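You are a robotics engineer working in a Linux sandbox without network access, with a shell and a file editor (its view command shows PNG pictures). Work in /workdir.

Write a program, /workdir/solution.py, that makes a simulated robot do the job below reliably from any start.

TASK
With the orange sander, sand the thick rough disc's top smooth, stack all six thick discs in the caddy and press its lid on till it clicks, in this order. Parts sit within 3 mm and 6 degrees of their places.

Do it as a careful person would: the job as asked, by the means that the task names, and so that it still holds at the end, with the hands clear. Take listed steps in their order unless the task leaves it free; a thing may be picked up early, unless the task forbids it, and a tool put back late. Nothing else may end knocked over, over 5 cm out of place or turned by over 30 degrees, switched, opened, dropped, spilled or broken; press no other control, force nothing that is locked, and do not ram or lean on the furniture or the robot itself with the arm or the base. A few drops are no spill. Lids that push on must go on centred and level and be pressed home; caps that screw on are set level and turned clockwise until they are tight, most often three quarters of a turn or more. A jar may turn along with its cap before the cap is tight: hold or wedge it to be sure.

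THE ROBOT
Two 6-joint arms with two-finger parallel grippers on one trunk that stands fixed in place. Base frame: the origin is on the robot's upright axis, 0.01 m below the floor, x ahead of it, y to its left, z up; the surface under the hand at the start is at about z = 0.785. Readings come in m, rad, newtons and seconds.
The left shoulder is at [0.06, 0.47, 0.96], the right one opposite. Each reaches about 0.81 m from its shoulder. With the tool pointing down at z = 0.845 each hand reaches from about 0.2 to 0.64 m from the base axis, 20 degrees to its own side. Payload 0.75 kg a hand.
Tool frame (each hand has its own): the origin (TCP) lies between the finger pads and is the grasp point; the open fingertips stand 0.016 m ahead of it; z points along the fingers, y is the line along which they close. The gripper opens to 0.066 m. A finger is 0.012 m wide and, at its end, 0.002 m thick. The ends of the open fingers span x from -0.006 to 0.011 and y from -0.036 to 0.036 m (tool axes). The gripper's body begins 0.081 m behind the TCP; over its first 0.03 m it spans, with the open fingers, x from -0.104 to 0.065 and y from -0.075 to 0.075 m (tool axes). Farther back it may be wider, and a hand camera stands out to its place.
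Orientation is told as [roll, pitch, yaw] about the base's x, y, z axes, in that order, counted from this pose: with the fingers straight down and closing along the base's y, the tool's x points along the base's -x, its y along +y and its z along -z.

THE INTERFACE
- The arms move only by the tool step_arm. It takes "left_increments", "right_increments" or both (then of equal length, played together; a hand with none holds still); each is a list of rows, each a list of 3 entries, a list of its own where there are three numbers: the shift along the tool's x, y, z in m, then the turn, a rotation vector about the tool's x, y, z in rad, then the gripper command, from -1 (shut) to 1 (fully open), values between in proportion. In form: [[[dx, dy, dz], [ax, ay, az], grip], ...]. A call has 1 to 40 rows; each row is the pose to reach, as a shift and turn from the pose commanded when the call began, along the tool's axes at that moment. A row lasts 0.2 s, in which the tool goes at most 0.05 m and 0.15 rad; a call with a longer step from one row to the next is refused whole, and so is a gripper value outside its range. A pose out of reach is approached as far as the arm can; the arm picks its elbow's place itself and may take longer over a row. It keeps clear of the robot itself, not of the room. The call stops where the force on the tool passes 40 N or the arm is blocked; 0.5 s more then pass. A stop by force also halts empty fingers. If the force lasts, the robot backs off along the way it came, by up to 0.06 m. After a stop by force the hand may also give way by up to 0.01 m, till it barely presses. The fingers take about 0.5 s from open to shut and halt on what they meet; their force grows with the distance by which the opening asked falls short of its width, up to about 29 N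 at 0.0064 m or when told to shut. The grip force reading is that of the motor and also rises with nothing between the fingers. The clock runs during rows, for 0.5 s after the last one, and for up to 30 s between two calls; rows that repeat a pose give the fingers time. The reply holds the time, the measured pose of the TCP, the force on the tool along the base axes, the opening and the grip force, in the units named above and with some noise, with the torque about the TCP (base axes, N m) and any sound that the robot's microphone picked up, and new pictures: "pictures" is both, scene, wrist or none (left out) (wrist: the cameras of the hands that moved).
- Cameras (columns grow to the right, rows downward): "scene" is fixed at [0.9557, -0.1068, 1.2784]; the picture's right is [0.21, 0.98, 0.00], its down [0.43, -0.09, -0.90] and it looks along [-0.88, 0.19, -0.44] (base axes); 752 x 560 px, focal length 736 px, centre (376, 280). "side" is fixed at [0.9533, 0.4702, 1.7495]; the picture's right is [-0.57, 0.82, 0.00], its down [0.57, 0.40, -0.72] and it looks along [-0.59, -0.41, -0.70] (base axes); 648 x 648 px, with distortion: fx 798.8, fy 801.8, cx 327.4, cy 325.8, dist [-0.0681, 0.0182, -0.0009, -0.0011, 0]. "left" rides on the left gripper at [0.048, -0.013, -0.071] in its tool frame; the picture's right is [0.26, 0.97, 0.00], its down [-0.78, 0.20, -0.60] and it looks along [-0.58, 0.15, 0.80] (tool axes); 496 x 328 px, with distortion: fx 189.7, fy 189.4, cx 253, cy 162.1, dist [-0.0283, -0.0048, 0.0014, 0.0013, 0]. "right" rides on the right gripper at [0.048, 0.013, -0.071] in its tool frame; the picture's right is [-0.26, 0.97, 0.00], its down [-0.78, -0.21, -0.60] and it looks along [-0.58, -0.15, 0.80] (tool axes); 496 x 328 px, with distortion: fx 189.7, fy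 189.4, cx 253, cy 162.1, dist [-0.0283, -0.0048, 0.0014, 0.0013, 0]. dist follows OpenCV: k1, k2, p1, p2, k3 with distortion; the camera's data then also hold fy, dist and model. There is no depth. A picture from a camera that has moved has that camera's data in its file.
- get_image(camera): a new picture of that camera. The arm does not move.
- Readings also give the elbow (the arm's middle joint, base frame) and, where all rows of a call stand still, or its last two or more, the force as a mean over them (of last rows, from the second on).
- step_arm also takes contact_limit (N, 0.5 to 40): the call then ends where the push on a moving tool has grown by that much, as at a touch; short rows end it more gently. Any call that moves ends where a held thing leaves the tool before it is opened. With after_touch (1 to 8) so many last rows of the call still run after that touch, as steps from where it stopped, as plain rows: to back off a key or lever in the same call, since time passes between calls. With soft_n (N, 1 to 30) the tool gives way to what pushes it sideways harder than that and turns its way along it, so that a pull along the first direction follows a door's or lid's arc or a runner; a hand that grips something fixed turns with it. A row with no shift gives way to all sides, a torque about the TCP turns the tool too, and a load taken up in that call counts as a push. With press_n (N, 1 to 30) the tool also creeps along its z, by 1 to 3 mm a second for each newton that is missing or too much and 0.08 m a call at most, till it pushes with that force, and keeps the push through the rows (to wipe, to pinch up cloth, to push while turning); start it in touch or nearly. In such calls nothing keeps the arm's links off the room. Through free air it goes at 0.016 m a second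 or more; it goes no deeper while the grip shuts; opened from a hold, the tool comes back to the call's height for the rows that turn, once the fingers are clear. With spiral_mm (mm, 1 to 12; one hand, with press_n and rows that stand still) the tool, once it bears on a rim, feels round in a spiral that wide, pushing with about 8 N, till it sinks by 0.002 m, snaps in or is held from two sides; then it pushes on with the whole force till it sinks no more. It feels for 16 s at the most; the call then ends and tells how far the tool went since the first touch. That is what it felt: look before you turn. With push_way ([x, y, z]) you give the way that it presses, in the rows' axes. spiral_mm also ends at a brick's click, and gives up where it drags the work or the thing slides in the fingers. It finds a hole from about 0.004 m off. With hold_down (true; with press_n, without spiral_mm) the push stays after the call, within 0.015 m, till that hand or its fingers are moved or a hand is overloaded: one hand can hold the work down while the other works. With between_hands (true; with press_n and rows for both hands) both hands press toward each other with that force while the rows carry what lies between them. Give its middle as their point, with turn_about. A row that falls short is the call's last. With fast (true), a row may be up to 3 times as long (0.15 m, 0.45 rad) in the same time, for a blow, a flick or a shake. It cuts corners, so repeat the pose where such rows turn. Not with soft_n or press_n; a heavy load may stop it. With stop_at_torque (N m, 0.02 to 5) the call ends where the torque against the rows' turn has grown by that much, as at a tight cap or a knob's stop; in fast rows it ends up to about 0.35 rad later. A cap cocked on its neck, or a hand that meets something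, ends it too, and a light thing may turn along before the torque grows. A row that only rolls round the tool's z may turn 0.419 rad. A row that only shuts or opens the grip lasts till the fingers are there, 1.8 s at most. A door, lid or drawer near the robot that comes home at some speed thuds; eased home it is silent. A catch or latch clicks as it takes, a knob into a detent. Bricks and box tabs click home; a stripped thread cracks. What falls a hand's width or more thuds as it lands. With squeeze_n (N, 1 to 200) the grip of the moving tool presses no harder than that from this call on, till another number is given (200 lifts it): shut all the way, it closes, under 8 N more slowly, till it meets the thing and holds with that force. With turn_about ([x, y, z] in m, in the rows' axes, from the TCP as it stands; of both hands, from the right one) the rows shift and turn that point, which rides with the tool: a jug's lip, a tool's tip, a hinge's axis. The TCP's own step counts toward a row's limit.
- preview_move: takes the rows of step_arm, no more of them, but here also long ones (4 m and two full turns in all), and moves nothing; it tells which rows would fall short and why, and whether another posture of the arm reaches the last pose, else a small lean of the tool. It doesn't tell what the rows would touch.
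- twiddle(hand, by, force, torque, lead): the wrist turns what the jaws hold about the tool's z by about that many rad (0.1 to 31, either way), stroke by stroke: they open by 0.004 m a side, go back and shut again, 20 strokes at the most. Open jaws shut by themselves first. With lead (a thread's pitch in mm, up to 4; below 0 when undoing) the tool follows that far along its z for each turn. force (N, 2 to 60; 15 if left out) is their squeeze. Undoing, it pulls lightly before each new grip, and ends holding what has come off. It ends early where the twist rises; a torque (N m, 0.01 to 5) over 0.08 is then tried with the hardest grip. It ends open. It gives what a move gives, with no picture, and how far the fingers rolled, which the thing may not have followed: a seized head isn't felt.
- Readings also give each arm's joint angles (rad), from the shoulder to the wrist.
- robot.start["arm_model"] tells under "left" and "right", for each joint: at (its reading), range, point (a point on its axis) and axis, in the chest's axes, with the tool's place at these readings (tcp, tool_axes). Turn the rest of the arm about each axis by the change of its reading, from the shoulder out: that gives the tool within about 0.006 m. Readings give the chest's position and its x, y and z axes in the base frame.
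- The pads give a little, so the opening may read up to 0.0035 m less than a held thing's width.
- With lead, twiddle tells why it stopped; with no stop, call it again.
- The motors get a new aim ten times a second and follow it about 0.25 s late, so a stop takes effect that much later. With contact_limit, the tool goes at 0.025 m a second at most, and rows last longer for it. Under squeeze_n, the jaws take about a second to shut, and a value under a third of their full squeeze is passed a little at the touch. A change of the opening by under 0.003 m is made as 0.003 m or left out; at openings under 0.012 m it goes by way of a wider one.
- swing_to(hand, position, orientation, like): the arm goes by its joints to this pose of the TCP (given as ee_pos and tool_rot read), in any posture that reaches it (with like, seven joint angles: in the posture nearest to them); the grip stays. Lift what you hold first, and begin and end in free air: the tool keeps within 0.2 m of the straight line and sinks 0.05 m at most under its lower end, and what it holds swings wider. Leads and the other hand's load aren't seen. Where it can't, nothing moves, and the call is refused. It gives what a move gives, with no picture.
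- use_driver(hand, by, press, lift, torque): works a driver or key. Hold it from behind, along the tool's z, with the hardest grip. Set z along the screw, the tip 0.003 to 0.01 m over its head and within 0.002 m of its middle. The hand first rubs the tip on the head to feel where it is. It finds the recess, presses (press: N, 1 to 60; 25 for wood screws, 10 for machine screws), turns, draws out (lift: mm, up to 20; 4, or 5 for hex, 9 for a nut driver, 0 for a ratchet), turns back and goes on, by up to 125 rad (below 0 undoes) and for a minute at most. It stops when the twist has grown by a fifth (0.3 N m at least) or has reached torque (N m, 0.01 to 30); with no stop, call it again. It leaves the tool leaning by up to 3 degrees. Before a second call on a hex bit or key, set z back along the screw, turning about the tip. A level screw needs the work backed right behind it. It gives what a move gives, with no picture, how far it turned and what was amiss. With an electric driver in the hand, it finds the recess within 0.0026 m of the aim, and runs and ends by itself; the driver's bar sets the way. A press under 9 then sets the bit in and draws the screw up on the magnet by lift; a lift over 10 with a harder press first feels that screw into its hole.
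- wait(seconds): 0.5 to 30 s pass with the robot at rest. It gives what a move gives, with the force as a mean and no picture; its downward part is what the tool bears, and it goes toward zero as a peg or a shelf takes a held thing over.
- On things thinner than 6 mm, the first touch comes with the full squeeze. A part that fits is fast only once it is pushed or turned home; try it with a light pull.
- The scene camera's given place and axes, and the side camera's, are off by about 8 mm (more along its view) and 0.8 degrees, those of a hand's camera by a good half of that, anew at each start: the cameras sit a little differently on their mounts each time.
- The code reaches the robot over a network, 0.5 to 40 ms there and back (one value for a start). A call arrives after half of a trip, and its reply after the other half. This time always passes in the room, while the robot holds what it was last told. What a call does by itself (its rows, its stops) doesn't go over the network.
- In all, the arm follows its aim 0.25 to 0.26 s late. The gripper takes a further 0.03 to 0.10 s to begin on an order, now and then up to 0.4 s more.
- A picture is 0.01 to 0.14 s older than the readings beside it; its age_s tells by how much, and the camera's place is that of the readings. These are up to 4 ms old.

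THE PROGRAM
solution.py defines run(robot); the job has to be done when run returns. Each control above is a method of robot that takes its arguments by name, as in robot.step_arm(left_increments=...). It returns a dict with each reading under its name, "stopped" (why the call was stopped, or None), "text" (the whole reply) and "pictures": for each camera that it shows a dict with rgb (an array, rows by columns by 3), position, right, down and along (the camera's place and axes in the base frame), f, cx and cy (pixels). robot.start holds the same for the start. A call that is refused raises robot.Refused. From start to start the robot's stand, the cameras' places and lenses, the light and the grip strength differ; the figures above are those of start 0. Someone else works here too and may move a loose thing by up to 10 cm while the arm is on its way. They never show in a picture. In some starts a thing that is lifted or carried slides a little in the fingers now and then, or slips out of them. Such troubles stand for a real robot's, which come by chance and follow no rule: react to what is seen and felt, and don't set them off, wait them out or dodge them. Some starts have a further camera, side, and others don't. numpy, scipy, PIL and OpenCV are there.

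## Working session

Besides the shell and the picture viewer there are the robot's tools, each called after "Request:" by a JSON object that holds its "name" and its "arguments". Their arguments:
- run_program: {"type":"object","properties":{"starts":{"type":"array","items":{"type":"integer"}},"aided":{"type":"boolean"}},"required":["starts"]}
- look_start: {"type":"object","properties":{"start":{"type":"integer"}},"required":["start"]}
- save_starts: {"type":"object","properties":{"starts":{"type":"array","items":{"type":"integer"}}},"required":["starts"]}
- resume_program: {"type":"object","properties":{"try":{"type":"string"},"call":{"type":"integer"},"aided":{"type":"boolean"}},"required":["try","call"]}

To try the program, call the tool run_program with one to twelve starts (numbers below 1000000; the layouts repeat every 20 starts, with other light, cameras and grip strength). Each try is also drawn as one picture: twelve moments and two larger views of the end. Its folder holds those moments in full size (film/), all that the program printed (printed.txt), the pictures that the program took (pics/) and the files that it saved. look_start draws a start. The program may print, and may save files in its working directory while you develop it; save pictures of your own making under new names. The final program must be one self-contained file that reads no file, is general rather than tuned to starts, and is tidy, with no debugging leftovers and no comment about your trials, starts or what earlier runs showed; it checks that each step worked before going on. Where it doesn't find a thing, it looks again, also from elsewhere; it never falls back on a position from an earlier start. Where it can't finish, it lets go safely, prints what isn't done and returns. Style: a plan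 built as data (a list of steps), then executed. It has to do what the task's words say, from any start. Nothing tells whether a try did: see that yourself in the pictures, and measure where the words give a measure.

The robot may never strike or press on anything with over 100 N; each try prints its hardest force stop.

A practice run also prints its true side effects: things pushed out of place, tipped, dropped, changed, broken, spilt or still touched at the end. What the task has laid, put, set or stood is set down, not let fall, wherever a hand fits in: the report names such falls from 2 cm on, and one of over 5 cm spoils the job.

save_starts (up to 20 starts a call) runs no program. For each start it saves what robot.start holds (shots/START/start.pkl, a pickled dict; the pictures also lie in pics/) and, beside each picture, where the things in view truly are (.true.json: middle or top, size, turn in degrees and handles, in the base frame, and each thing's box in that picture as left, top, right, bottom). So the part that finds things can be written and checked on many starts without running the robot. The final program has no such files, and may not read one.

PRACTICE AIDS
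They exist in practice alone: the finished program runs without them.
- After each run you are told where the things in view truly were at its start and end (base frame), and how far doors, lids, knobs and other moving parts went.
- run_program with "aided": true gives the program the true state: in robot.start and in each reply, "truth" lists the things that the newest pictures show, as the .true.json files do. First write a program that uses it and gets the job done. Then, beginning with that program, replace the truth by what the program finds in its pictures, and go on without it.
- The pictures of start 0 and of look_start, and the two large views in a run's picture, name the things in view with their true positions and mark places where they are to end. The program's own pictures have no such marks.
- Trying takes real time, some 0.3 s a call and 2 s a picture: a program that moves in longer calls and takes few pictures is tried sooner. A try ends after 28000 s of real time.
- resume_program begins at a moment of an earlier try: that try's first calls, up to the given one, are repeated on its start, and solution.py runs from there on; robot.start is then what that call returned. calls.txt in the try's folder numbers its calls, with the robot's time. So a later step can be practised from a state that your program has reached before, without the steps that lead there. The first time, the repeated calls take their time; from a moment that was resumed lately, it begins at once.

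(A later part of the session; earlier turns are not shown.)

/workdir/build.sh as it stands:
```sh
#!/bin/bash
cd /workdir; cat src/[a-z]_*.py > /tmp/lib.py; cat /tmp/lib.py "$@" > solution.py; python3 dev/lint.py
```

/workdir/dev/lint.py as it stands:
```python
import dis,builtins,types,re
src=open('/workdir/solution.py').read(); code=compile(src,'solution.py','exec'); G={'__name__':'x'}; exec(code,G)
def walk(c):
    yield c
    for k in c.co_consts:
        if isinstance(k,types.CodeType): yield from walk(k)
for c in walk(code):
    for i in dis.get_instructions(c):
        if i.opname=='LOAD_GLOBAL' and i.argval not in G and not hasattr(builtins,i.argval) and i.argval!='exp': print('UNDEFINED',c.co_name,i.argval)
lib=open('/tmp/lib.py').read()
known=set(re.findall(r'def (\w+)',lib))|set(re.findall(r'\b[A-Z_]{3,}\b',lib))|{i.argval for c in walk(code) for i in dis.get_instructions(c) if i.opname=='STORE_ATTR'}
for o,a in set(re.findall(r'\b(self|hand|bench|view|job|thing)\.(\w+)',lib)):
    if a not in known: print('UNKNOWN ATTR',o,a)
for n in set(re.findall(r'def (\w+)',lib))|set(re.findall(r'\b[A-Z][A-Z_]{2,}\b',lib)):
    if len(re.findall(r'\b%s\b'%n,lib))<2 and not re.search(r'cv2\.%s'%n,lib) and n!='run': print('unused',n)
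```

View /workdir/v/slip018.png

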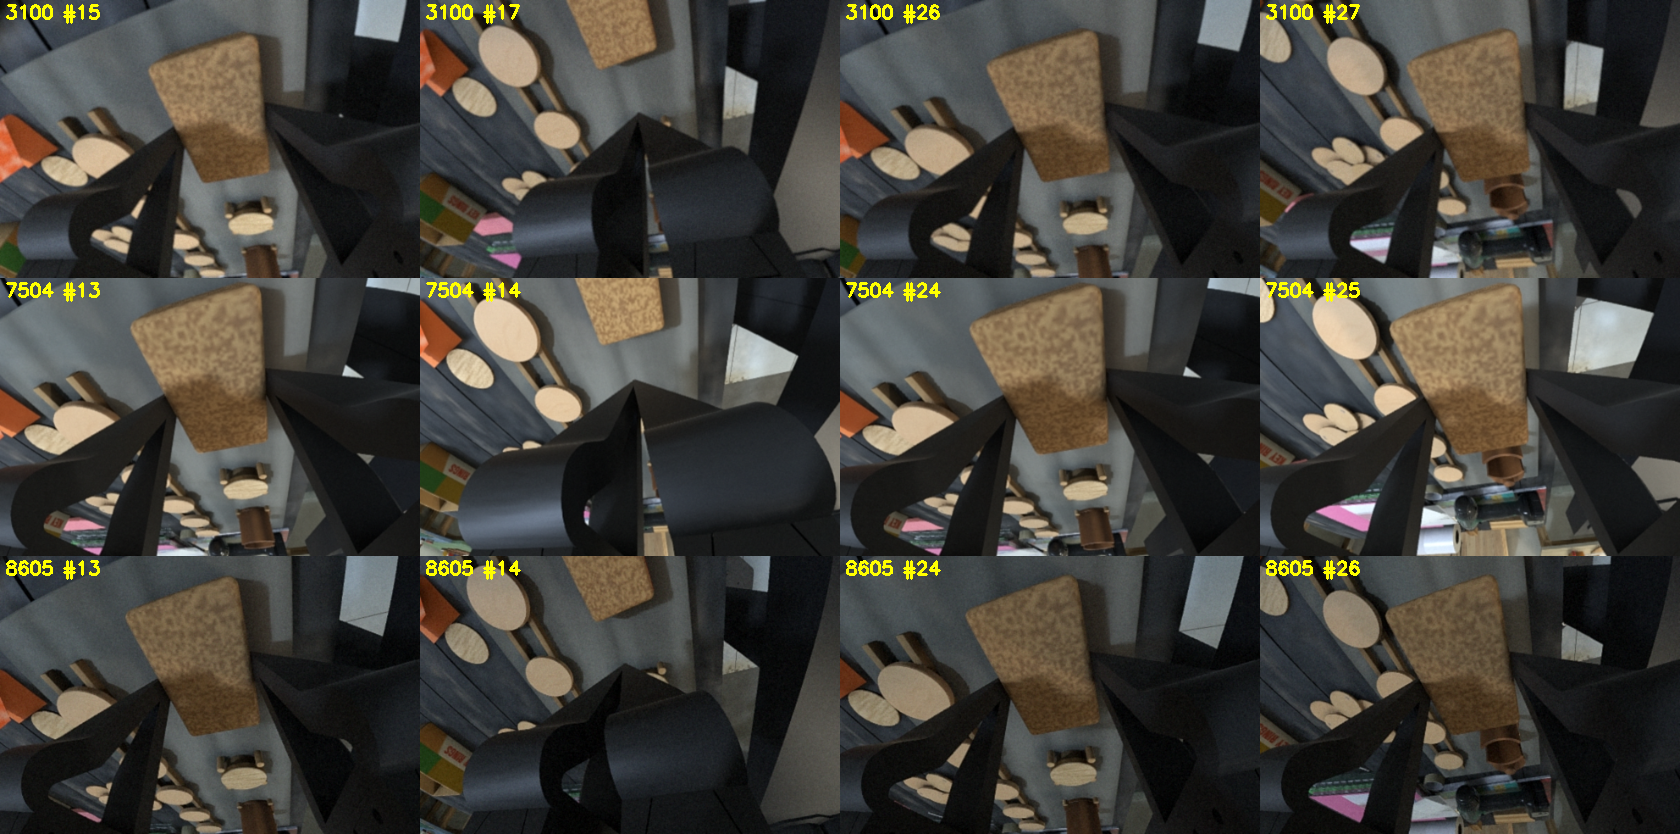

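Request:
{"name": "run_program", "arguments": {"starts": [20311,31412,42514,53615,64716,75817,86918,97019,108122,219227,320330,431433]}}

```text
start 20311: the program ran to its end; ended at 255 s after 123 calls; force stops 0; side effects: none; picture: runs/019_start20311/film.png
truly, at the start (base frame, m): orange sander middle [0.392, -0.256, 0.815], turned -86.0 degrees; thick rough disc middle [0.383, -0.116, 0.814], turned -86.0 degrees; thick sanded disc middle [0.47, 0.085, 0.81], turned -86.0 degrees; thick sanded disc middle [0.475, 0.005, 0.81], turned -49.0 degrees; thick sanded disc middle [0.481, -0.075, 0.81], turned -12.0 degrees; thick sanded disc middle [0.486, -0.154, 0.81], turned 25.0 degrees; thick sanded disc middle [0.491, -0.234, 0.81], turned 62.0 degrees; caddy lid middle [0.368, 0.119, 0.813], turned -86.0 degrees; disc caddy middle [0.374, 0.024, 0.823], turned -86.0 degrees; cordless drill middle [0.406, 0.271, 0.82], turned -86.0 degrees; drill battery middle [0.31, 0.296, 0.817], turned -86.0 degrees; drill direction switch middle [0.448, 0.281, 0.821], slid to 0.003 (shut -0.003, open 0.003); sanding board middle [0.423, -0.078, 0.798], turned -86.0 degrees; drill trigger middle [0.433, 0.302, 0.818], slid to -0.0 (shut 0.0, open 0.008); drill speed slider middle [0.509, 0.282, 0.819], slid to 0.0 (shut 0.0, open 0.01); small tape roll middle [0.546, 0.2, 0.79], turned -86.0 degrees
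truly, at the end (base frame, m): orange sander middle [0.392, -0.255, 0.815], turned -86.0 degrees; thick rough disc middle [0.374, 0.024, 0.807], turned -90.0 degrees; thick sanded disc middle [0.375, 0.024, 0.837], turned -83.0 degrees; thick sanded disc middle [0.375, 0.025, 0.831], turned -19.0 degrees; thick sanded disc middle [0.375, 0.024, 0.825], turned -10.0 degrees; thick sanded disc middle [0.375, 0.024, 0.819], turned 27.0 degrees; thick sanded disc middle [0.374, 0.024, 0.813], turned 63.0 degrees; caddy lid middle [0.374, 0.024, 0.855], turned -85.0 degrees; drill battery middle [0.31, 0.296, 0.817], turned -86.0 degrees; scrap backing board middle [0.377, 0.48, 0.79], turned -2.0 degrees; black cash book cover middle [0.378, 0.327, 0.788], turned to -0.0 degrees (shut 0.0, open 175.0); drill trigger middle [0.433, 0.302, 0.818], slid to -0.0 (shut 0.0, open 0.008); black cash book middle [0.378, 0.325, 0.785], turned -86.0 degrees; cordless drill middle [0.406, 0.271, 0.82], turned -86.0 degrees; drill direction switch middle [0.448, 0.281, 0.821], slid to 0.003 (shut -0.003, open 0.003); chuck sleeve middle [0.485, 0.353, 0.819], turned to 0.0 degrees (shut 0.0, open 180.0)
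truly, parts that move: drill direction switch slides from -3 (shut) to 3 (open) mm: 3 at the start, 3 to 3 on the way, 3 at the end; drill trigger slides from 0 (shut) to 8 (open) mm: -0 at the start, -0 to -0 on the way, -0 at the end; drill speed slider slides from 0 (shut) to 10 (open) mm: 0 at the start, 0 to 0 on the way, 0 at the end; black cash book cover turns from 0 (shut) to 175 (open) degrees: -0 at the start, -0 to -0 on the way, -0 at the end; chuck sleeve turns from 0 (shut) to 180 (open) degrees: 0 at the start, 0 to 0 on the way, 0 at the end
Done.

start 31412: the program ran to its end; ended at 356 s after 189 calls; force stops 0; side effects: none; picture: runs/019_start31412/film.png
truly, at the start (base frame, m): orange sander middle [0.33, -0.161, 0.808], turned -95.0 degrees; thick rough disc middle [0.343, -0.022, 0.808], turned -95.0 degrees; thick sanded disc middle [0.46, 0.163, 0.804], turned -95.0 degrees; thick sanded disc middle [0.453, 0.084, 0.804], turned -58.0 degrees; thick sanded disc middle [0.446, 0.004, 0.804], turned -21.0 degrees; thick sanded disc middle [0.439, -0.076, 0.804], turned 16.0 degrees; thick sanded disc middle [0.431, -0.155, 0.804], turned 53.0 degrees; caddy lid middle [0.365, 0.212, 0.806], turned -95.0 degrees; disc caddy middle [0.356, 0.118, 0.817], turned -95.0 degrees; cordless drill middle [0.426, 0.357, 0.814], turned -95.0 degrees; drill battery middle [0.335, 0.396, 0.811], turned -95.0 degrees; drill direction switch middle [0.469, 0.36, 0.815], slid to 0.003 (shut -0.003, open 0.003); drill trigger middle [0.458, 0.383, 0.812], slid to -0.0 (shut 0.0, open 0.008); sanding board middle [0.388, 0.009, 0.792], turned -95.0 degrees; drill speed slider middle [0.529, 0.352, 0.812], slid to 0.0 (shut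 0.0, open 0.01); drill torque collar middle [0.509, 0.396, 0.812], turned to 288.0 degrees (shut 0.0, open 288.0)
truly, at the end (base frame, m): orange sander middle [0.33, -0.161, 0.808], turned -95.0 degrees; thick rough disc middle [0.355, 0.118, 0.801], turned -96.0 degrees; thick sanded disc middle [0.356, 0.119, 0.831], turned -94.0 degrees; thick sanded disc middle [0.356, 0.119, 0.825], turned -57.0 degrees; thick sanded disc middle [0.355, 0.119, 0.819], turned -21.0 degrees; thick sanded disc middle [0.356, 0.119, 0.813], turned 15.0 degrees; thick sanded disc middle [0.356, 0.119, 0.807], turned 53.0 degrees; caddy lid middle [0.356, 0.118, 0.848], turned -95.0 degrees; drill battery middle [0.335, 0.396, 0.811], turned -95.0 degrees; wooden key fob middle [0.425, -0.379, 0.84], turned -78.0 degrees; white tape strip middle [0.459, -0.359, 0.856], turned -27.0 degrees; narrow-taped wooden blank middle [0.462, -0.367, 0.852], turned -93.0 degrees; wooden blank middle [0.467, -0.379, 0.846], turned -55.0 degrees; wooden blank middle [0.476, -0.373, 0.847], turned -22.0 degrees; shrink-wrapped fob pack middle [0.419, -0.379, 0.807], turned -93.0 degrees; cordless drill middle [0.426, 0.357, 0.814], turned -95.0 degrees
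truly, parts that move: drill direction switch slides from -3 (shut) to 3 (open) mm: 3 at the start, 3 to 3 on the way, 3 at the end; drill trigger slides from 0 (shut) to 8 (open) mm: -0 at the start, -0 to -0 on the way, -0 at the end; drill speed slider slides from 0 (shut) to 10 (open) mm: 0 at the start, 0 to 0 on the way, 0 at the end; drill torque collar turns from 0 (shut) to 288 (open) degrees: 288 at the start, 288 to 288 on the way, 288 at the end
Trying to sand the rough disc's top: the sander is not in the fingers
Done.

start 42514: the program ran to its end; ended at 339 s after 181 calls; force stops 0; side effects: none; picture: runs/019_start42514/film.png
truly, at the start (base frame, m): orange sander middle [0.349, -0.176, 0.807], turned -94.0 degrees; thick rough disc middle [0.358, -0.036, 0.807], turned -94.0 degrees; thick sanded disc middle [0.471, 0.152, 0.803], turned -94.0 degrees; thick sanded disc middle [0.466, 0.072, 0.803], turned -57.0 degrees; thick sanded disc middle [0.46, -0.008, 0.803], turned -20.0 degrees; thick sanded disc middle [0.455, -0.088, 0.803], turned 17.0 degrees; thick sanded disc middle [0.449, -0.167, 0.803], turned 54.0 degrees; caddy lid middle [0.374, 0.199, 0.805], turned -94.0 degrees; disc caddy middle [0.368, 0.104, 0.816], turned -94.0 degrees; sanding board middle [0.402, -0.004, 0.791], turned -94.0 degrees; drill battery middle [0.34, 0.382, 0.81], turned -94.0 degrees; wooden blank middle [0.484, -0.34, 0.828], turned 5.0 degrees; white tape strip middle [0.481, -0.37, 0.855], turned -26.0 degrees; wooden key fob middle [0.448, -0.392, 0.839], turned -77.0 degrees; narrow-taped wooden blank middle [0.484, -0.378, 0.851], turned -91.0 degrees; cordless drill middle [0.432, 0.345, 0.813], turned -94.0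 degrees
truly, at the end (base frame, m): orange sander middle [0.349, -0.177, 0.807], turned -94.0 degrees; thick rough disc middle [0.368, 0.103, 0.8], turned -86.0 degrees; thick sanded disc middle [0.368, 0.103, 0.83], turned -91.0 degrees; thick sanded disc middle [0.367, 0.104, 0.824], turned -60.0 degrees; thick sanded disc middle [0.367, 0.103, 0.818], turned -24.0 degrees; thick sanded disc middle [0.368, 0.103, 0.812], turned 16.0 degrees; thick sanded disc middle [0.368, 0.103, 0.806], turned 54.0 degrees; caddy lid middle [0.368, 0.103, 0.847], turned -95.0 degrees; drill battery middle [0.34, 0.382, 0.81], turned -94.0 degrees; wooden key fob middle [0.448, -0.392, 0.839], turned -77.0 degrees; white tape strip middle [0.481, -0.37, 0.855], turned -26.0 degrees; narrow-taped wooden blank middle [0.484, -0.378, 0.851], turned -91.0 degrees; wooden blank middle [0.49, -0.39, 0.845], turned -53.0 degrees; shrink-wrapped fob pack middle [0.442, -0.391, 0.806], turned -91.0 degrees; wooden blank middle [0.499, -0.384, 0.846], turned -21.0 degrees; cordless drill middle [0.432, 0.345, 0.813], turned -94.0 degrees
truly, parts that move: drill direction switch slides from -3 (shut) to 3 (open) mm: 3 at the start, 3 to 3 on the way, 3 at the end; drill trigger slides from 0 (shut) to 8 (open) mm: -0 at the start, -0 to -0 on the way, -0 at the end; drill speed slider slides from 0 (shut) to 10 (open) mm: 0 at the start, 0 to 0 on the way, 0 at the end
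Trying to stack sanded disc 4 in the caddy: sanded disc 4 is not in the fingers
Done.

start 53615: the program ran to its end; ended at 327 s after 171 calls; force stops 0; side effects: none; picture: runs/019_start53615/film.png
truly, at the start (base frame, m): orange sander middle [0.361, -0.156, 0.805], turned -86.0 degrees; thick rough disc middle [0.351, -0.016, 0.804], turned -86.0 degrees; thick sanded disc middle [0.439, 0.185, 0.8], turned -86.0 degrees; thick sanded disc middle [0.444, 0.105, 0.8], turned -49.0 degrees; thick sanded disc middle [0.449, 0.025, 0.8], turned -12.0 degrees; thick sanded disc middle [0.454, -0.055, 0.8], turned 25.0 degrees; thick sanded disc middle [0.459, -0.135, 0.8], turned 62.0 degrees; caddy lid middle [0.336, 0.218, 0.803], turned -86.0 degrees; disc caddy middle [0.342, 0.123, 0.813], turned -86.0 degrees; sanding board middle [0.391, 0.021, 0.788], turned -86.0 degrees; cordless drill middle [0.374, 0.371, 0.81], turned -86.0 degrees; drill battery middle [0.279, 0.395, 0.807], turned -86.0 degrees; wooden blank middle [0.551, -0.106, 0.773], turned -66.0 degrees; drill trigger middle [0.402, 0.401, 0.808], slid to -0.0 (shut 0.0, open 0.008); folded sandpaper middle [0.573, -0.153, 0.781], its own corners [[0.535, -0.137, 0.771], [0.537, -0.145, 0.802], [0.598, -0.127, 0.802], [0.596, -0.119, 0.771]], 53% lying open; sanded wooden disc middle [0.536, 0.099, 0.779], turned -86.0 degrees
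truly, at the end (base frame, m): orange sander middle [0.359, -0.155, 0.805], turned -87.0 degrees; thick rough disc middle [0.342, 0.124, 0.797], turned -80.0 degrees; thick sanded disc middle [0.341, 0.125, 0.827], turned -91.0 degrees; thick sanded disc middle [0.342, 0.124, 0.821], turned -55.0 degrees; thick sanded disc middle [0.342, 0.125, 0.815], turned -12.0 degrees; thick sanded disc middle [0.343, 0.125, 0.809], turned 24.0 degrees; thick sanded disc middle [0.343, 0.124, 0.803], turned 58.0 degrees; caddy lid middle [0.342, 0.125, 0.845], turned -87.0 degrees; drill battery middle [0.279, 0.395, 0.807], turned -86.0 degrees; cordless drill middle [0.374, 0.371, 0.81], turned -86.0 degrees; black cash book cover middle [0.346, 0.426, 0.778], turned to -0.0 degrees (shut 0.0, open 175.0); black cash book middle [0.346, 0.425, 0.775], turned -86.0 degrees; drill torque collar middle [0.45, 0.422, 0.808], turned to 288.0 degrees (shut 0.0, open 288.0); chuck sleeve middle [0.453, 0.453, 0.809], turned to 0.0 degrees (shut 0.0, open 180.0); patterned exercise book cover middle [0.421, 0.427, 0.782], turned to -0.0 degrees (shut 0.0, open 175.0); patterned exercise book middle [0.421, 0.426, 0.78], turned -83.0 degrees
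truly, parts that move: drill trigger slides from 0 (shut) to 8 (open) mm: -0 at the start, -0 to -0 on the way, -0 at the end; black cash book cover turns from 0 (shut) to 175 (open) degrees: -0 at the start, -0 to -0 on the way, -0 at the end; drill torque collar turns from 0 (shut) to 288 (open) degrees: 288 at the start, 288 to 288 on the way, 288 at the end; chuck sleeve turns from 0 (shut) to 180 (open) degrees: 0 at the start, 0 to 0 on the way, 0 at the end; patterned exercise book cover turns from 0 (shut) to 175 (open) degrees: -0 at the start, -0 to -0 on the way, -0 at the end; drill speed slider slides from 0 (shut) to 10 (open) mm: 0 at the start, 0 to 0 on the way, 0 at the end
Done.

start 64716: the program ran to its end; ended at 260 s after 129 calls; force stops 0; side effects: none; picture: runs/019_start64716/film.png
truly, at the start (base frame, m): orange sander middle [0.329, -0.246, 0.818], turned -94.0 degrees; thick rough disc middle [0.34, -0.107, 0.818], turned -94.0 degrees; thick sanded disc middle [0.454, 0.08, 0.814], turned -94.0 degrees; thick sanded disc middle [0.448, 0.0, 0.814], turned -57.0 degrees; thick sanded disc middle [0.442, -0.079, 0.814], turned -20.0 degrees; thick sanded disc middle [0.436, -0.159, 0.814], turned 17.0 degrees; thick sanded disc middle [0.43, -0.239, 0.814], turned 54.0 degrees; caddy lid middle [0.357, 0.128, 0.816], turned -94.0 degrees; disc caddy middle [0.35, 0.033, 0.827], turned -94.0 degrees; cordless drill middle [0.416, 0.274, 0.824], turned -94.0 degrees; drill battery middle [0.325, 0.311, 0.821], turned -94.0 degrees; drill direction switch middle [0.459, 0.277, 0.825], slid to 0.003 (shut -0.003, open 0.003); drill trigger middle [0.447, 0.3, 0.822], slid to -0.0 (shut 0.0, open 0.008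); sanding board middle [0.384, -0.075, 0.802], turned -94.0 degrees; drill speed slider middle [0.519, 0.27, 0.823], slid to 0.0 (shut 0.0, open 0.01); small tape roll middle [0.545, 0.183, 0.794], turned -94.0 degrees
truly, at the end (base frame, m): orange sander middle [0.329, -0.246, 0.818], turned -94.0 degrees; thick rough disc middle [0.351, 0.033, 0.811], turned -97.0 degrees; thick sanded disc middle [0.35, 0.033, 0.841], turned -95.0 degrees; thick sanded disc middle [0.35, 0.033, 0.835], turned -59.0 degrees; thick sanded disc middle [0.35, 0.034, 0.829], turned -21.0 degrees; thick sanded disc middle [0.35, 0.034, 0.823], turned 18.0 degrees; thick sanded disc middle [0.35, 0.033, 0.817], turned 55.0 degrees; caddy lid middle [0.35, 0.033, 0.859], turned -93.0 degrees; drill battery middle [0.325, 0.311, 0.821], turned -94.0 degrees; wooden key fob middle [0.427, -0.463, 0.85], turned -77.0 degrees; white tape strip middle [0.461, -0.442, 0.866], turned -26.0 degrees; narrow-taped wooden blank middle [0.464, -0.45, 0.862], turned -92.0 degrees; wooden blank middle [0.469, -0.462, 0.856], turned -54.0 degrees; wooden blank middle [0.463, -0.412, 0.839], turned 5.0 degrees; wooden blank middle [0.452, -0.411, 0.83], turned 92.0 degrees; wooden blank middle [0.479, -0.456, 0.857], turned -21.0 degrees
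truly, parts that move: drill direction switch slides from -3 (shut) to 3 (open) mm: 3 at the start, 3 to 3 on the way, 3 at the end; drill trigger slides from 0 (shut) to 8 (open) mm: -0 at the start, -0 to -0 on the way, -0 at the end; drill speed slider slides from 0 (shut) to 10 (open) mm: 0 at the start, 0 to 0 on the way, 0 at the end
Done.

start 75817: the program ran to its end; ended at 361 s after 205 calls; force stops 0; side effects: none; picture: runs/019_start75817/film.png
truly, at the start (base frame, m): orange sander middle [0.419, -0.134, 0.801], turned -85.0 degrees; thick rough disc middle [0.407, 0.006, 0.8], turned -85.0 degrees; thick sanded disc middle [0.49, 0.208, 0.796], turned -85.0 degrees; thick sanded disc middle [0.497, 0.129, 0.796], turned -48.0 degrees; thick sanded disc middle [0.504, 0.049, 0.796], turned -11.0 degrees; thick sanded disc middle [0.51, -0.031, 0.796], turned 26.0 degrees; thick sanded disc middle [0.517, -0.111, 0.796], turned 63.0 degrees; caddy lid middle [0.387, 0.24, 0.799], turned -85.0 degrees; disc caddy middle [0.395, 0.145, 0.809], turned -85.0 degrees; sanding board middle [0.446, 0.044, 0.784], turned -85.0 degrees; wooden blank middle [0.608, -0.08, 0.769], turned -65.0 degrees; drill battery middle [0.326, 0.416, 0.803], turned -85.0 degrees; cordless drill middle [0.422, 0.393, 0.807], turned -85.0 degrees; folded sandpaper middle [0.631, -0.127, 0.778], its own corners [[0.592, -0.111, 0.768], [0.595, -0.119, 0.799], [0.656, -0.101, 0.799], [0.654, -0.093, 0.768]], 53% lying open; white tape strip middle [0.579, -0.306, 0.848], turned -17.0 degrees; sanded wooden disc middle [0.591, 0.094, 0.772], turned -85.0 degrees
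truly, at the end (base frame, m): orange sander middle [0.419, -0.135, 0.801], turned -86.0 degrees; thick rough disc middle [0.395, 0.145, 0.793], turned -71.0 degrees; thick sanded disc middle [0.395, 0.145, 0.823], turned -77.0 degrees; thick sanded disc middle [0.395, 0.145, 0.817], turned -41.0 degrees; thick sanded disc middle [0.394, 0.145, 0.811], turned -9.0 degrees; thick sanded disc middle [0.395, 0.144, 0.805], turned 41.0 degrees; thick sanded disc middle [0.395, 0.145, 0.799], turned 68.0 degrees; caddy lid middle [0.395, 0.145, 0.841], turned -77.0 degrees; drill battery middle [0.326, 0.416, 0.803], turned -85.0 degrees; cordless drill middle [0.422, 0.393, 0.807], turned -85.0 degrees; black cash book cover middle [0.393, 0.448, 0.775], turned to -0.0 degrees (shut 0.0, open 175.0); black cash book middle [0.393, 0.446, 0.772], turned -85.0 degrees; drill torque collar middle [0.497, 0.446, 0.805], turned to 288.0 degrees (shut 0.0, open 288.0); patterned exercise book cover middle [0.468, 0.45, 0.779], turned to -0.0 degrees (shut 0.0, open 175.0); patterned exercise book middle [0.468, 0.449, 0.777], turned -82.0 degrees; chuck sleeve middle [0.5, 0.476, 0.805], turned to 0.0 degrees (shut 0.0, open 180.0)
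truly, parts that move: drill trigger slides from 0 (shut) to 8 (open) mm: -0 at the start, -0 to -0 on the way, -0 at the end; black cash book cover turns from 0 (shut) to 175 (open) degrees: -0 at the start, -0 to -0 on the way, -0 at the end; drill torque collar turns from 0 (shut) to 288 (open) degrees: 288 at the start, 288 to 288 on the way, 288 at the end; patterned exercise book cover turns from 0 (shut) to 175 (open) degrees: -0 at the start, -0 to -0 on the way, -0 at the end; chuck sleeve turns from 0 (shut) to 180 (open) degrees: 0 at the start, 0 to 0 on the way, 0 at the end; drill speed slider slides from 0 (shut) to 10 (open) mm: 0 at the start, 0 to 0 on the way, 0 at the end
Trying to stack sanded disc 4 in the caddy: sanded disc 4 is not in the fingers
Done.

start 86918: the program ran to its end; ended at 357 s after 192 calls; force stops 0; side effects: none; picture: runs/019_start86918/film.png
truly, at the start (base frame, m): orange sander middle [0.361, -0.182, 0.798], turned -94.0 degrees; thick rough disc middle [0.371, -0.043, 0.798], turned -94.0 degrees; thick sanded disc middle [0.485, 0.144, 0.794], turned -94.0 degrees; thick sanded disc middle [0.479, 0.065, 0.794], turned -57.0 degrees; thick sanded disc middle [0.473, -0.015, 0.794], turned -20.0 degrees; thick sanded disc middle [0.467, -0.095, 0.794], turned 17.0 degrees; thick sanded disc middle [0.462, -0.175, 0.794], turned 54.0 degrees; caddy lid middle [0.388, 0.192, 0.796], turned -94.0 degrees; disc caddy middle [0.381, 0.097, 0.807], turned -94.0 degrees; sanding board middle [0.415, -0.011, 0.782], turned -94.0 degrees; cordless drill middle [0.446, 0.338, 0.804], turned -94.0 degrees; drill battery middle [0.355, 0.375, 0.801], turned -94.0 degrees; drill direction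 switch middle [0.489, 0.342, 0.805], slid to 0.003 (shut -0.003, open 0.003); drill trigger middle [0.478, 0.364, 0.802], slid to -0.0 (shut 0.0, open 0.008); sanded wooden disc middle [0.569, 0.046, 0.773], turned -94.0 degrees; sanded wooden disc middle [0.562, 0.033, 0.766], turned -94.0 degrees
truly, at the end (base frame, m): orange sander middle [0.36, -0.184, 0.798], turned -94.0 degrees; thick rough disc middle [0.38, 0.096, 0.791], turned -98.0 degrees; thick sanded disc middle [0.38, 0.097, 0.821], turned -94.0 degrees; thick sanded disc middle [0.38, 0.097, 0.815], turned -58.0 degrees; thick sanded disc middle [0.38, 0.096, 0.809], turned -51.0 degrees; thick sanded disc middle [0.38, 0.096, 0.803], turned 10.0 degrees; thick sanded disc middle [0.38, 0.097, 0.797], turned 51.0 degrees; caddy lid middle [0.381, 0.097, 0.839], turned -95.0 degrees; drill battery middle [0.355, 0.375, 0.801], turned -94.0 degrees; wooden key fob middle [0.46, -0.399, 0.83], turned -77.0 degrees; white tape strip middle [0.493, -0.378, 0.846], turned -26.0 degrees; narrow-taped wooden blank middle [0.496, -0.385, 0.842], turned -92.0 degrees; wooden blank middle [0.501, -0.397, 0.836], turned -54.0 degrees; shrink-wrapped fob pack middle [0.453, -0.399, 0.797], turned -92.0 degrees; cordless drill middle [0.446, 0.338, 0.804], turned -94.0 degrees; wooden blank middle [0.511, -0.392, 0.837], turned -21.0 degrees
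truly, parts that move: drill direction switch slides from -3 (shut) to 3 (open) mm: 3 at the start, 3 to 3 on the way, 3 at the end; drill trigger slides from 0 (shut) to 8 (open) mm: -0 at the start, -0 to -0 on the way, -0 at the end; black cash book cover turns from 0 (shut) to 175 (open) degrees: -0 at the start, -0 to -0 on the way, -0 at the end; drill speed slider slides from 0 (shut) to 10 (open) mm: 0 at the start, 0 to 0 on the way, 0 at the end
Trying to stack sanded disc 4 in the caddy: sanded disc 4 is not in the fingers
Done.

start 97019: the program ran to its end; ended at 323 s after 176 calls; force stops 0; side effects: none; picture: runs/019_start97019/film.png
truly, at the start (base frame, m): orange sander middle [0.361, -0.133, 0.805], turned -85.0 degrees; thick rough disc middle [0.35, 0.006, 0.804], turned -85.0 degrees; thick sanded disc middle [0.434, 0.209, 0.8], turned -85.0 degrees; thick sanded disc middle [0.44, 0.129, 0.8], turned -48.0 degrees; thick sanded disc middle [0.447, 0.049, 0.8], turned -11.0 degrees; thick sanded disc middle [0.453, -0.03, 0.8], turned 26.0 degrees; thick sanded disc middle [0.46, -0.11, 0.8], turned 63.0 degrees; caddy lid middle [0.331, 0.241, 0.803], turned -85.0 degrees; disc caddy middle [0.339, 0.146, 0.813], turned -85.0 degrees; sanding board middle [0.389, 0.045, 0.788], turned -85.0 degrees; cordless drill middle [0.366, 0.394, 0.81], turned -85.0 degrees; drill battery middle [0.27, 0.417, 0.807], turned -85.0 degrees; sanded wooden disc middle [0.533, 0.125, 0.779], turned -85.0 degrees; sanded wooden disc middle [0.527, 0.11, 0.773], turned -85.0 degrees; sanded wooden disc middle [0.539, 0.144, 0.776], turned -85.0 degrees; drill trigger middle [0.393, 0.425, 0.808], slid to -0.0 (shut 0.0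, open 0.008)
truly, at the end (base frame, m): orange sander middle [0.361, -0.133, 0.805], turned -85.0 degrees; thick rough disc middle [0.338, 0.146, 0.797], turned -91.0 degrees; thick sanded disc middle [0.338, 0.146, 0.827], turned -84.0 degrees; thick sanded disc middle [0.339, 0.146, 0.821], turned -48.0 degrees; thick sanded disc middle [0.339, 0.147, 0.815], turned -11.0 degrees; thick sanded disc middle [0.338, 0.146, 0.809], turned -3.0 degrees; thick sanded disc middle [0.338, 0.146, 0.803], turned 65.0 degrees; caddy lid middle [0.338, 0.146, 0.845], turned -82.0 degrees; drill battery middle [0.27, 0.417, 0.807], turned -85.0 degrees; cordless drill middle [0.366, 0.394, 0.81], turned -85.0 degrees; black cash book cover middle [0.337, 0.449, 0.779], turned to -0.0 degrees (shut 0.0, open 175.0); black cash book middle [0.337, 0.447, 0.775], turned -85.0 degrees; drill torque collar middle [0.441, 0.446, 0.809], turned to 288.0 degrees (shut 0.0, open 288.0); chuck sleeve middle [0.444, 0.477, 0.809], turned to 0.0 degrees (shut 0.0, open 180.0); drill speed slider middle [0.469, 0.406, 0.809], slid to 0.0 (shut 0.0, open 0.01); patterned exercise book cover middle [0.412, 0.451, 0.783], turned to -0.0 degrees (shut 0.0, open 175.0)
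truly, parts that move: drill trigger slides from 0 (shut) to 8 (open) mm: -0 at the start, -0 to -0 on the way, -0 at the end; black cash book cover turns from 0 (shut) to 175 (open) degrees: -0 at the start, -0 to -0 on the way, -0 at the end; drill torque collar turns from 0 (shut) to 288 (open) degrees: 288 at the start, 288 to 288 on the way, 288 at the end; chuck sleeve turns from 0 (shut) to 180 (open) degrees: 0 at the start, 0 to 0 on the way, 0 at the end; drill speed slider slides from 0 (shut) to 10 (open) mm: 0 at the start, 0 to 0 on the way, 0 at the end; patterned exercise book cover turns from 0 (shut) to 175 (open) degrees: -0 at the start, -0 to -0 on the way, -0 at the end
Done.

start 108122: the program ran to its end; ended at 355 s after 198 calls; force stops 0; side effects: none; picture: runs/019_start108122/film.png
truly, at the start (base frame, m): orange sander middle [0.361, -0.147, 0.808], turned -93.0 degrees; thick rough disc middle [0.369, -0.007, 0.807], turned -93.0 degrees; thick sanded disc middle [0.481, 0.182, 0.803], turned -93.0 degrees; thick sanded disc middle [0.476, 0.102, 0.803], turned -56.0 degrees; thick sanded disc middle [0.471, 0.022, 0.803], turned -19.0 degrees; thick sanded disc middle [0.467, -0.058, 0.803], turned 18.0 degrees; thick sanded disc middle [0.462, -0.138, 0.803], turned 55.0 degrees; caddy lid middle [0.383, 0.228, 0.806], turned -93.0 degrees; sanding board middle [0.413, 0.025, 0.791], turned -93.0 degrees; wooden blank middle [0.486, -0.31, 0.819], turned 93.0 degrees; wooden blank middle [0.498, -0.31, 0.828], turned 6.0 degrees; white tape strip middle [0.496, -0.34, 0.855], turned -25.0 degrees; wooden blank middle [0.497, -0.31, 0.82], turned -31.0 degrees; wooden blank middle [0.462, -0.312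, 0.794], turned 80.0 degrees; wooden key fob middle [0.463, -0.362, 0.839], turned -76.0 degrees; narrow-taped wooden blank middle [0.499, -0.348, 0.851], turned -91.0 degrees
truly, at the end (base frame, m): orange sander middle [0.36, -0.146, 0.808], turned -93.0 degrees; thick rough disc middle [0.376, 0.134, 0.8], turned -104.0 degrees; thick sanded disc middle [0.376, 0.134, 0.83], turned -98.0 degrees; thick sanded disc middle [0.376, 0.134, 0.824], turned -61.0 degrees; thick sanded disc middle [0.376, 0.134, 0.818], turned -23.0 degrees; thick sanded disc middle [0.376, 0.134, 0.812], turned 11.0 degrees; thick sanded disc middle [0.376, 0.134, 0.806], turned 49.0 degrees; caddy lid middle [0.376, 0.134, 0.848], turned -96.0 degrees; drill battery middle [0.347, 0.41, 0.81], turned -93.0 degrees; wooden key fob middle [0.463, -0.362, 0.839], turned -76.0 degrees; white tape strip middle [0.496, -0.34, 0.855], turned -25.0 degrees; cordless drill middle [0.439, 0.375, 0.813], turned -93.0 degrees; narrow-taped wooden blank middle [0.499, -0.348, 0.851], turned -91.0 degrees; shrink-wrapped fob pack middle [0.457, -0.362, 0.806], turned -91.0 degrees; wooden blank middle [0.505, -0.36, 0.845], turned -53.0 degrees; drill trigger middle [0.47, 0.401, 0.811], slid to -0.0 (shut 0.0, open 0.008)
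truly, parts that move: drill trigger slides from 0 (shut) to 8 (open) mm: -0 at the start, -0 to -0 on the way, -0 at the end; black cash book cover turns from 0 (shut) to 175 (open) degrees: -0 at the start, -0 to -0 on the way, -0 at the end; drill direction switch slides from -3 (shut) to 3 (open) mm: 3 at the start, 3 to 3 on the way, 3 at the end; drill speed slider slides from 0 (shut) to 10 (open) mm: 0 at the start, 0 to 0 on the way, 0 at the end
Done.

start 219227: the program ran to its end; ended at 320 s after 174 calls; force stops 0; side effects: none; picture: runs/019_start219227/film.png
truly, at the start (base frame, m): orange sander middle [0.382, -0.237, 0.805], turned -91.0 degrees; thick rough disc middle [0.385, -0.097, 0.804], turned -91.0 degrees; thick sanded disc middle [0.489, 0.095, 0.8], turned -91.0 degrees; thick sanded disc middle [0.487, 0.015, 0.8], turned -54.0 degrees; thick sanded disc middle [0.486, -0.065, 0.8], turned -17.0 degrees; thick sanded disc middle [0.484, -0.145, 0.8], turned 20.0 degrees; thick sanded disc middle [0.482, -0.224, 0.8], turned 57.0 degrees; caddy lid middle [0.39, 0.138, 0.803], turned -91.0 degrees; disc caddy middle [0.388, 0.043, 0.813], turned -91.0 degrees; drill battery middle [0.348, 0.319, 0.807], turned -91.0 degrees; cordless drill middle [0.441, 0.287, 0.811], turned -91.0 degrees; drill direction switch middle [0.483, 0.293, 0.811], slid to 0.003 (shut -0.003, open 0.003); drill trigger middle [0.471, 0.315, 0.808], slid to -0.0 (shut 0.0, open 0.008); sanding board middle [0.428, -0.063, 0.788], turned -91.0 degrees; black cash book cover middle [0.417, 0.344, 0.779], turned to -0.0 degrees (shut 0.0, open 175.0); black cash book middle [0.417, 0.343, 0.776], turned -91.0 degrees
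truly, at the end (base frame, m): orange sander middle [0.382, -0.238, 0.805], turned -92.0 degrees; thick rough disc middle [0.387, 0.042, 0.797], turned -80.0 degrees; thick sanded disc middle [0.388, 0.042, 0.827], turned -89.0 degrees; thick sanded disc middle [0.388, 0.041, 0.821], turned -53.0 degrees; thick sanded disc middle [0.388, 0.042, 0.815], turned -16.0 degrees; thick sanded disc middle [0.388, 0.042, 0.809], turned 22.0 degrees; thick sanded disc middle [0.388, 0.041, 0.803], turned 57.0 degrees; caddy lid middle [0.388, 0.041, 0.845], turned -89.0 degrees; drill battery middle [0.348, 0.319, 0.807], turned -91.0 degrees; black cash book cover middle [0.417, 0.344, 0.779], turned to -0.0 degrees (shut 0.0, open 175.0); white tape strip middle [0.524, -0.425, 0.852], turned -23.0 degrees; black cash book middle [0.417, 0.343, 0.776], turned -91.0 degrees; narrow-taped wooden blank middle [0.527, -0.433, 0.849], turned -89.0 degrees; cordless drill middle [0.441, 0.287, 0.811], turned -91.0 degrees; scrap backing board middle [0.43, 0.497, 0.78], turned -7.0 degrees; wooden blank middle [0.533, -0.445, 0.843], turned -51.0 degrees
truly, parts that move: drill direction switch slides from -3 (shut) to 3 (open) mm: 3 at the start, 3 to 3 on the way, 3 at the end; drill trigger slides from 0 (shut) to 8 (open) mm: -0 at the start, -0 to -0 on the way, -0 at the end; black cash book cover turns from 0 (shut) to 175 (open) degrees: -0 at the start, -0 to -0 on the way, -0 at the end; chuck sleeve turns from 0 (shut) to 180 (open) degrees: 0 at the start, 0 to 0 on the way, 0 at the end; drill torque collar turns from 0 (shut) to 288 (open) degrees: 288 at the start, 288 to 288 on the way, 288 at the end; patterned exercise book cover turns from 0 (shut) to 175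 (open) degrees: -0 at the start, -0 to -0 on the way, -0 at the end; drill speed slider slides from 0 (shut) to 10 (open) mm: 0 at the start, 0 to 0 on the way, 0 at the end
Trying to stack the rough disc in the caddy: the rough disc has caught on the caddy
Done.

start 320330: the program ran to its end; ended at 369 s after 184 calls; force stops 0; side effects: none; picture: runs/019_start320330/film.png
truly, at the start (base frame, m): orange sander middle [0.44, -0.229, 0.807], turned -86.0 degrees; thick rough disc middle [0.429, -0.089, 0.807], turned -86.0 degrees; thick sanded disc middle [0.514, 0.113, 0.803], turned -86.0 degrees; thick sanded disc middle [0.52, 0.033, 0.803], turned -49.0 degrees; thick sanded disc middle [0.526, -0.047, 0.803], turned -12.0 degrees; thick sanded disc middle [0.532, -0.127, 0.803], turned 25.0 degrees; thick sanded disc middle [0.538, -0.206, 0.803], turned 62.0 degrees; caddy lid middle [0.411, 0.145, 0.805], turned -86.0 degrees; disc caddy middle [0.418, 0.05, 0.816], turned -86.0 degrees; sanding board middle [0.468, -0.051, 0.791], turned -86.0 degrees; drill battery middle [0.352, 0.321, 0.81], turned -86.0 degrees; cordless drill middle [0.447, 0.298, 0.813], turned -86.0 degrees; drill direction switch middle [0.489, 0.308, 0.814], slid to 0.003 (shut -0.003, open 0.003); drill trigger middle [0.474, 0.329, 0.811], slid to -0.0 (shut 0.0, open 0.008); black cash book cover middle [0.418, 0.353, 0.781], turned to -0.0 degrees (shut 0.0, open 175.0); black cash book middle [0.419, 0.352, 0.778], turned -85.0 degrees
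truly, at the end (base frame, m): orange sander middle [0.44, -0.23, 0.807], turned -86.0 degrees; thick rough disc middle [0.418, 0.051, 0.8], turned -79.0 degrees; thick sanded disc middle [0.418, 0.05, 0.83], turned -85.0 degrees; thick sanded disc middle [0.418, 0.05, 0.824], turned -79.0 degrees; thick sanded disc middle [0.418, 0.05, 0.818], turned -10.0 degrees; thick sanded disc middle [0.418, 0.049, 0.812], turned 25.0 degrees; thick sanded disc middle [0.418, 0.05, 0.806], turned 62.0 degrees; caddy lid middle [0.418, 0.05, 0.847], turned -85.0 degrees; drill battery middle [0.352, 0.321, 0.81], turned -86.0 degrees; black cash book cover middle [0.418, 0.353, 0.781], turned to -0.0 degrees (shut 0.0, open 175.0); black cash book middle [0.419, 0.352, 0.778], turned -85.0 degrees; drill trigger middle [0.474, 0.329, 0.811], slid to -0.0 (shut 0.0, open 0.008); cordless drill middle [0.447, 0.298, 0.813], turned -86.0 degrees; scrap backing board middle [0.416, 0.506, 0.783], turned -2.0 degrees; drill direction switch middle [0.489, 0.308, 0.814], slid to 0.003 (shut -0.003, open 0.003); chuck sleeve middle [0.526, 0.381, 0.811], turned to 0.0 degrees (shut 0.0, open 180.0)
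truly, parts that move: drill direction switch slides from -3 (shut) to 3 (open) mm: 3 at the start, 3 to 3 on the way, 3 at the end; drill trigger slides from 0 (shut) to 8 (open) mm: -0 at the start, -0 to -0 on the way, -0 at the end; black cash book cover turns from 0 (shut) to 175 (open) degrees: -0 at the start, -0 to -0 on the way, -0 at the end; chuck sleeve turns from 0 (shut) to 180 (open) degrees: 0 at the start, 0 to 0 on the way, 0 at the end; drill speed slider slides from 0 (shut) to 10 (open) mm: 0 at the start, 0 to 0 on the way, 0 at the end
Done.

start 431433: the program ran to its end; ended at 266 s after 133 calls; force stops 0; side effects: none; picture: runs/019_start431433/film.png
truly, at the start (base frame, m): orange sander middle [0.374, -0.189, 0.813], turned -86.0 degrees; thick rough disc middle [0.364, -0.05, 0.813], turned -86.0 degrees; thick sanded disc middle [0.451, 0.152, 0.809], turned -86.0 degrees; thick sanded disc middle [0.456, 0.072, 0.809], turned -49.0 degrees; thick sanded disc middle [0.462, -0.008, 0.809], turned -12.0 degrees; thick sanded disc middle [0.467, -0.088, 0.809], turned 25.0 degrees; thick sanded disc middle [0.473, -0.168, 0.809], turned 62.0 degrees; caddy lid middle [0.348, 0.185, 0.811], turned -86.0 degrees; disc caddy middle [0.355, 0.09, 0.822], turned -86.0 degrees; sanding board middle [0.404, -0.012, 0.796], turned -86.0 degrees; wooden blank middle [0.564, -0.139, 0.781], turned -66.0 degrees; drill battery middle [0.29, 0.362, 0.815], turned -86.0 degrees; wooden key fob middle [0.502, -0.39, 0.844], turned -69.0 degrees; narrow-taped wooden blank middle [0.536, -0.371, 0.857], turned -84.0 degrees; folded sandpaper middle [0.586, -0.186, 0.79], its own corners [[0.548, -0.17, 0.78], [0.55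, -0.178, 0.811], [0.612, -0.16, 0.811], [0.61, -0.152, 0.78]], 53% lying open; cordless drill middle [0.386, 0.338, 0.819], turned -86.0 degrees
truly, at the end (base frame, m): orange sander middle [0.374, -0.191, 0.813], turned -86.0 degrees; thick rough disc middle [0.355, 0.09, 0.806], turned -91.0 degrees; thick sanded disc middle [0.354, 0.09, 0.835], turned -83.0 degrees; thick sanded disc middle [0.354, 0.09, 0.829], turned -46.0 degrees; thick sanded disc middle [0.355, 0.09, 0.823], turned -10.0 degrees; thick sanded disc middle [0.355, 0.09, 0.817], turned 28.0 degrees; thick sanded disc middle [0.355, 0.09, 0.811], turned 64.0 degrees; caddy lid middle [0.355, 0.09, 0.853], turned -83.0 degrees; drill battery middle [0.29, 0.362, 0.815], turned -86.0 degrees; drill trigger middle [0.413, 0.368, 0.817], slid to -0.0 (shut 0.0, open 0.008); cordless drill middle [0.386, 0.338, 0.819], turned -86.0 degrees; drill direction switch middle [0.428, 0.347, 0.82], slid to 0.003 (shut -0.003, open 0.003); black cash book cover middle [0.357, 0.393, 0.787], turned to -0.0 degrees (shut 0.0, open 175.0); black cash book middle [0.357, 0.391, 0.784], turned -85.0 degrees; drill torque collar middle [0.462, 0.389, 0.817], turned to 288.0 degrees (shut 0.0, open 288.0); chuck sleeve middle [0.465, 0.419, 0.817], turned to 0.0 degrees (shut 0.0, open 180.0)
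truly, parts that move: drill trigger slides from 0 (shut) to 8 (open) mm: -0 at the start, -0 to -0 on the way, -0 at the end; drill direction switch slides from -3 (shut) to 3 (open) mm: 3 at the start, 3 to 3 on the way, 3 at the end; black cash book cover turns from 0 (shut) to 175 (open) degrees: -0 at the start, -0 to -0 on the way, -0 at the end; drill torque collar turns from 0 (shut) to 288 (open) degrees: 288 at the start, 288 to 288 on the way, 288 at the end; chuck sleeve turns from 0 (shut) to 180 (open) degrees: 0 at the start, 0 to 0 on the way, 0 at the end; drill speed slider slides from 0 (shut) to 10 (open) mm: 0 at the start, 0 to 0 on the way, 0 at the end
Done.
```

```bash
cd /workdir && cat runs/019_start42514/pics/010_right.json | head -c 700; echo; python3 - <<'EOF'
import cv2, numpy as np, glob, os
rows=[]
for s in (42514,75817,86918):
    fs=[f for f in sorted(glob.glob(f'runs/019_start{s}/pics/*.png')) if 'left' in f or 'right' in f]
    # closed, empty fingers: the lower middle of the picture is black
    d=[np.percentile(cv2.imread(f)[200:290,200:330].max(2),92)/np.percentile(cv2.imread(f).max(2),98) for f in fs]
    k=int(np.argmin(d)); print(s,os.path.basename(fs[k]),np.sort(d)[:4].round(2))
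    r=[]
    for f in fs[k-2:k+2]:
        im=cv2.resize(cv2.imread(f),(440,291)); cv2.putText(im,f'{s} {os.path.basename(f)}',(5,18),0,0.6,(0,255,255),2); r.append(im)
    rows.append(np.hstack(r))
cv2.imwrite('v/slip019.png',np.vstack(rows))
EOF
```

```text
{"position": [0.3243, -0.211, 0.9128], "right": [-0.9343, 0.3548, -0.0316], "down": [0.2596, 0.7389, 0.6219], "along": [0.244, 0.5729, -0.7825], "f": 189.7, "cx": 253.0, "cy": 162.1, "fy": 189.4, "dist": [-0.0283, -0.0048, 0.0014, 0.0013, 0], "model": "radial", "age_s": 0.046}
42514 135_left.png [0.19 0.52 0.52 0.52]
75817 143_left.png [0.2  0.56 0.56 0.56]
86918 140_left.png [0.15 0.53 0.58 0.58]
```

View /workdir/v/slip019.png

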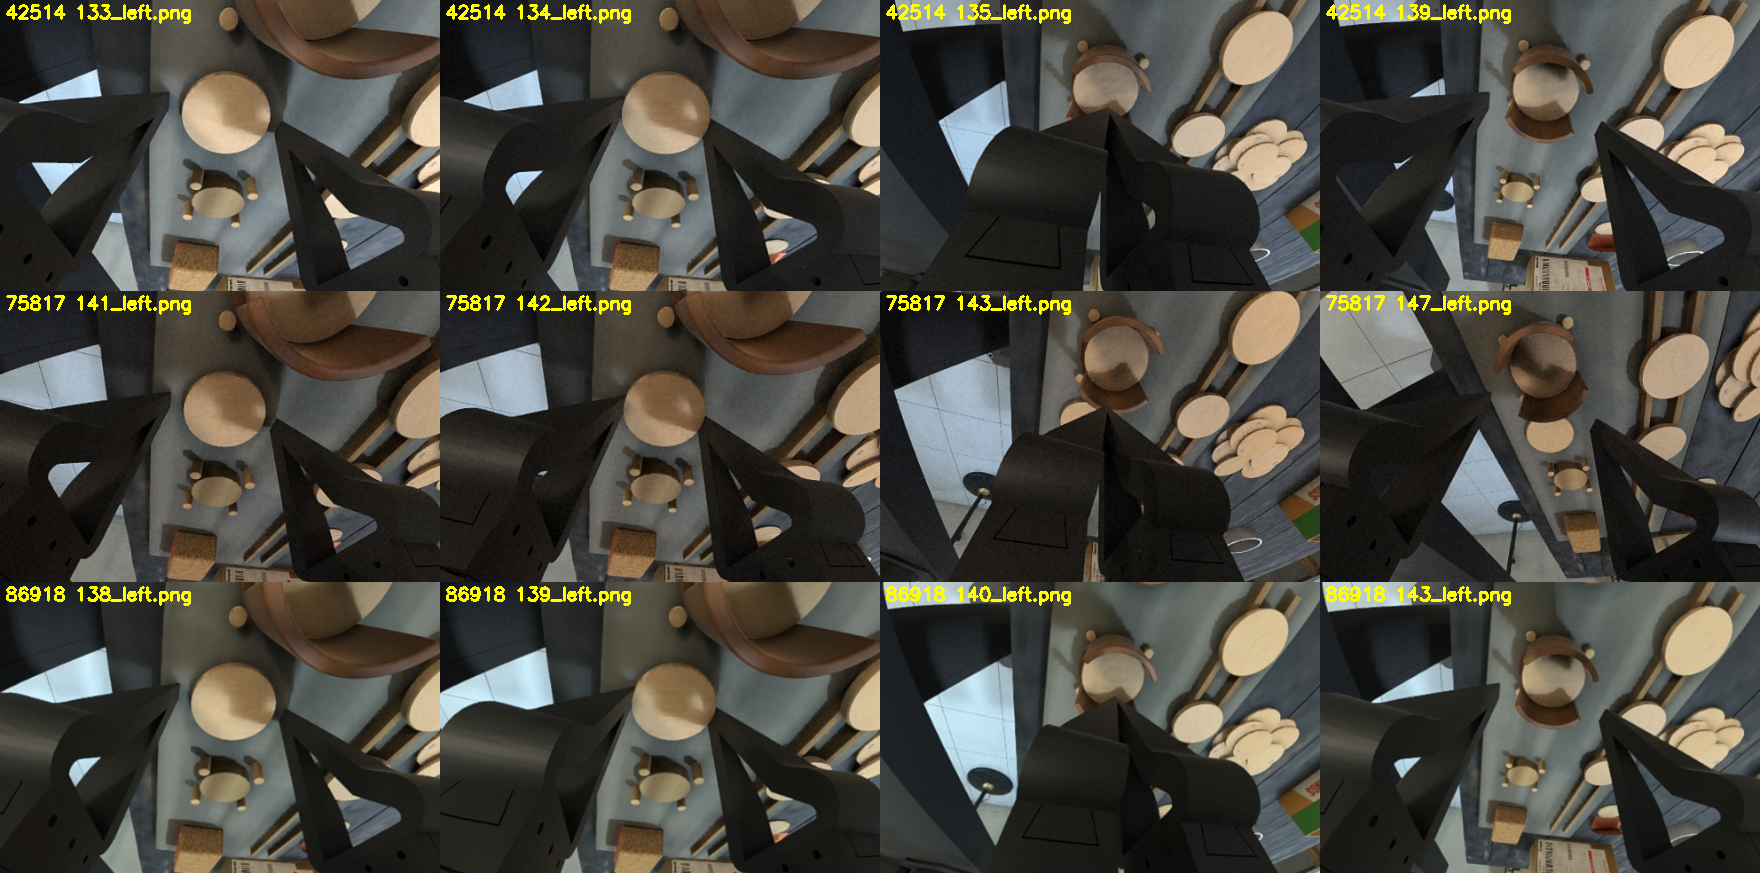

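```bash
cd /workdir && cp solution.py dev/final_v1.py && ./build.sh dev/trace.py && echo ok
```

```text
ok
```

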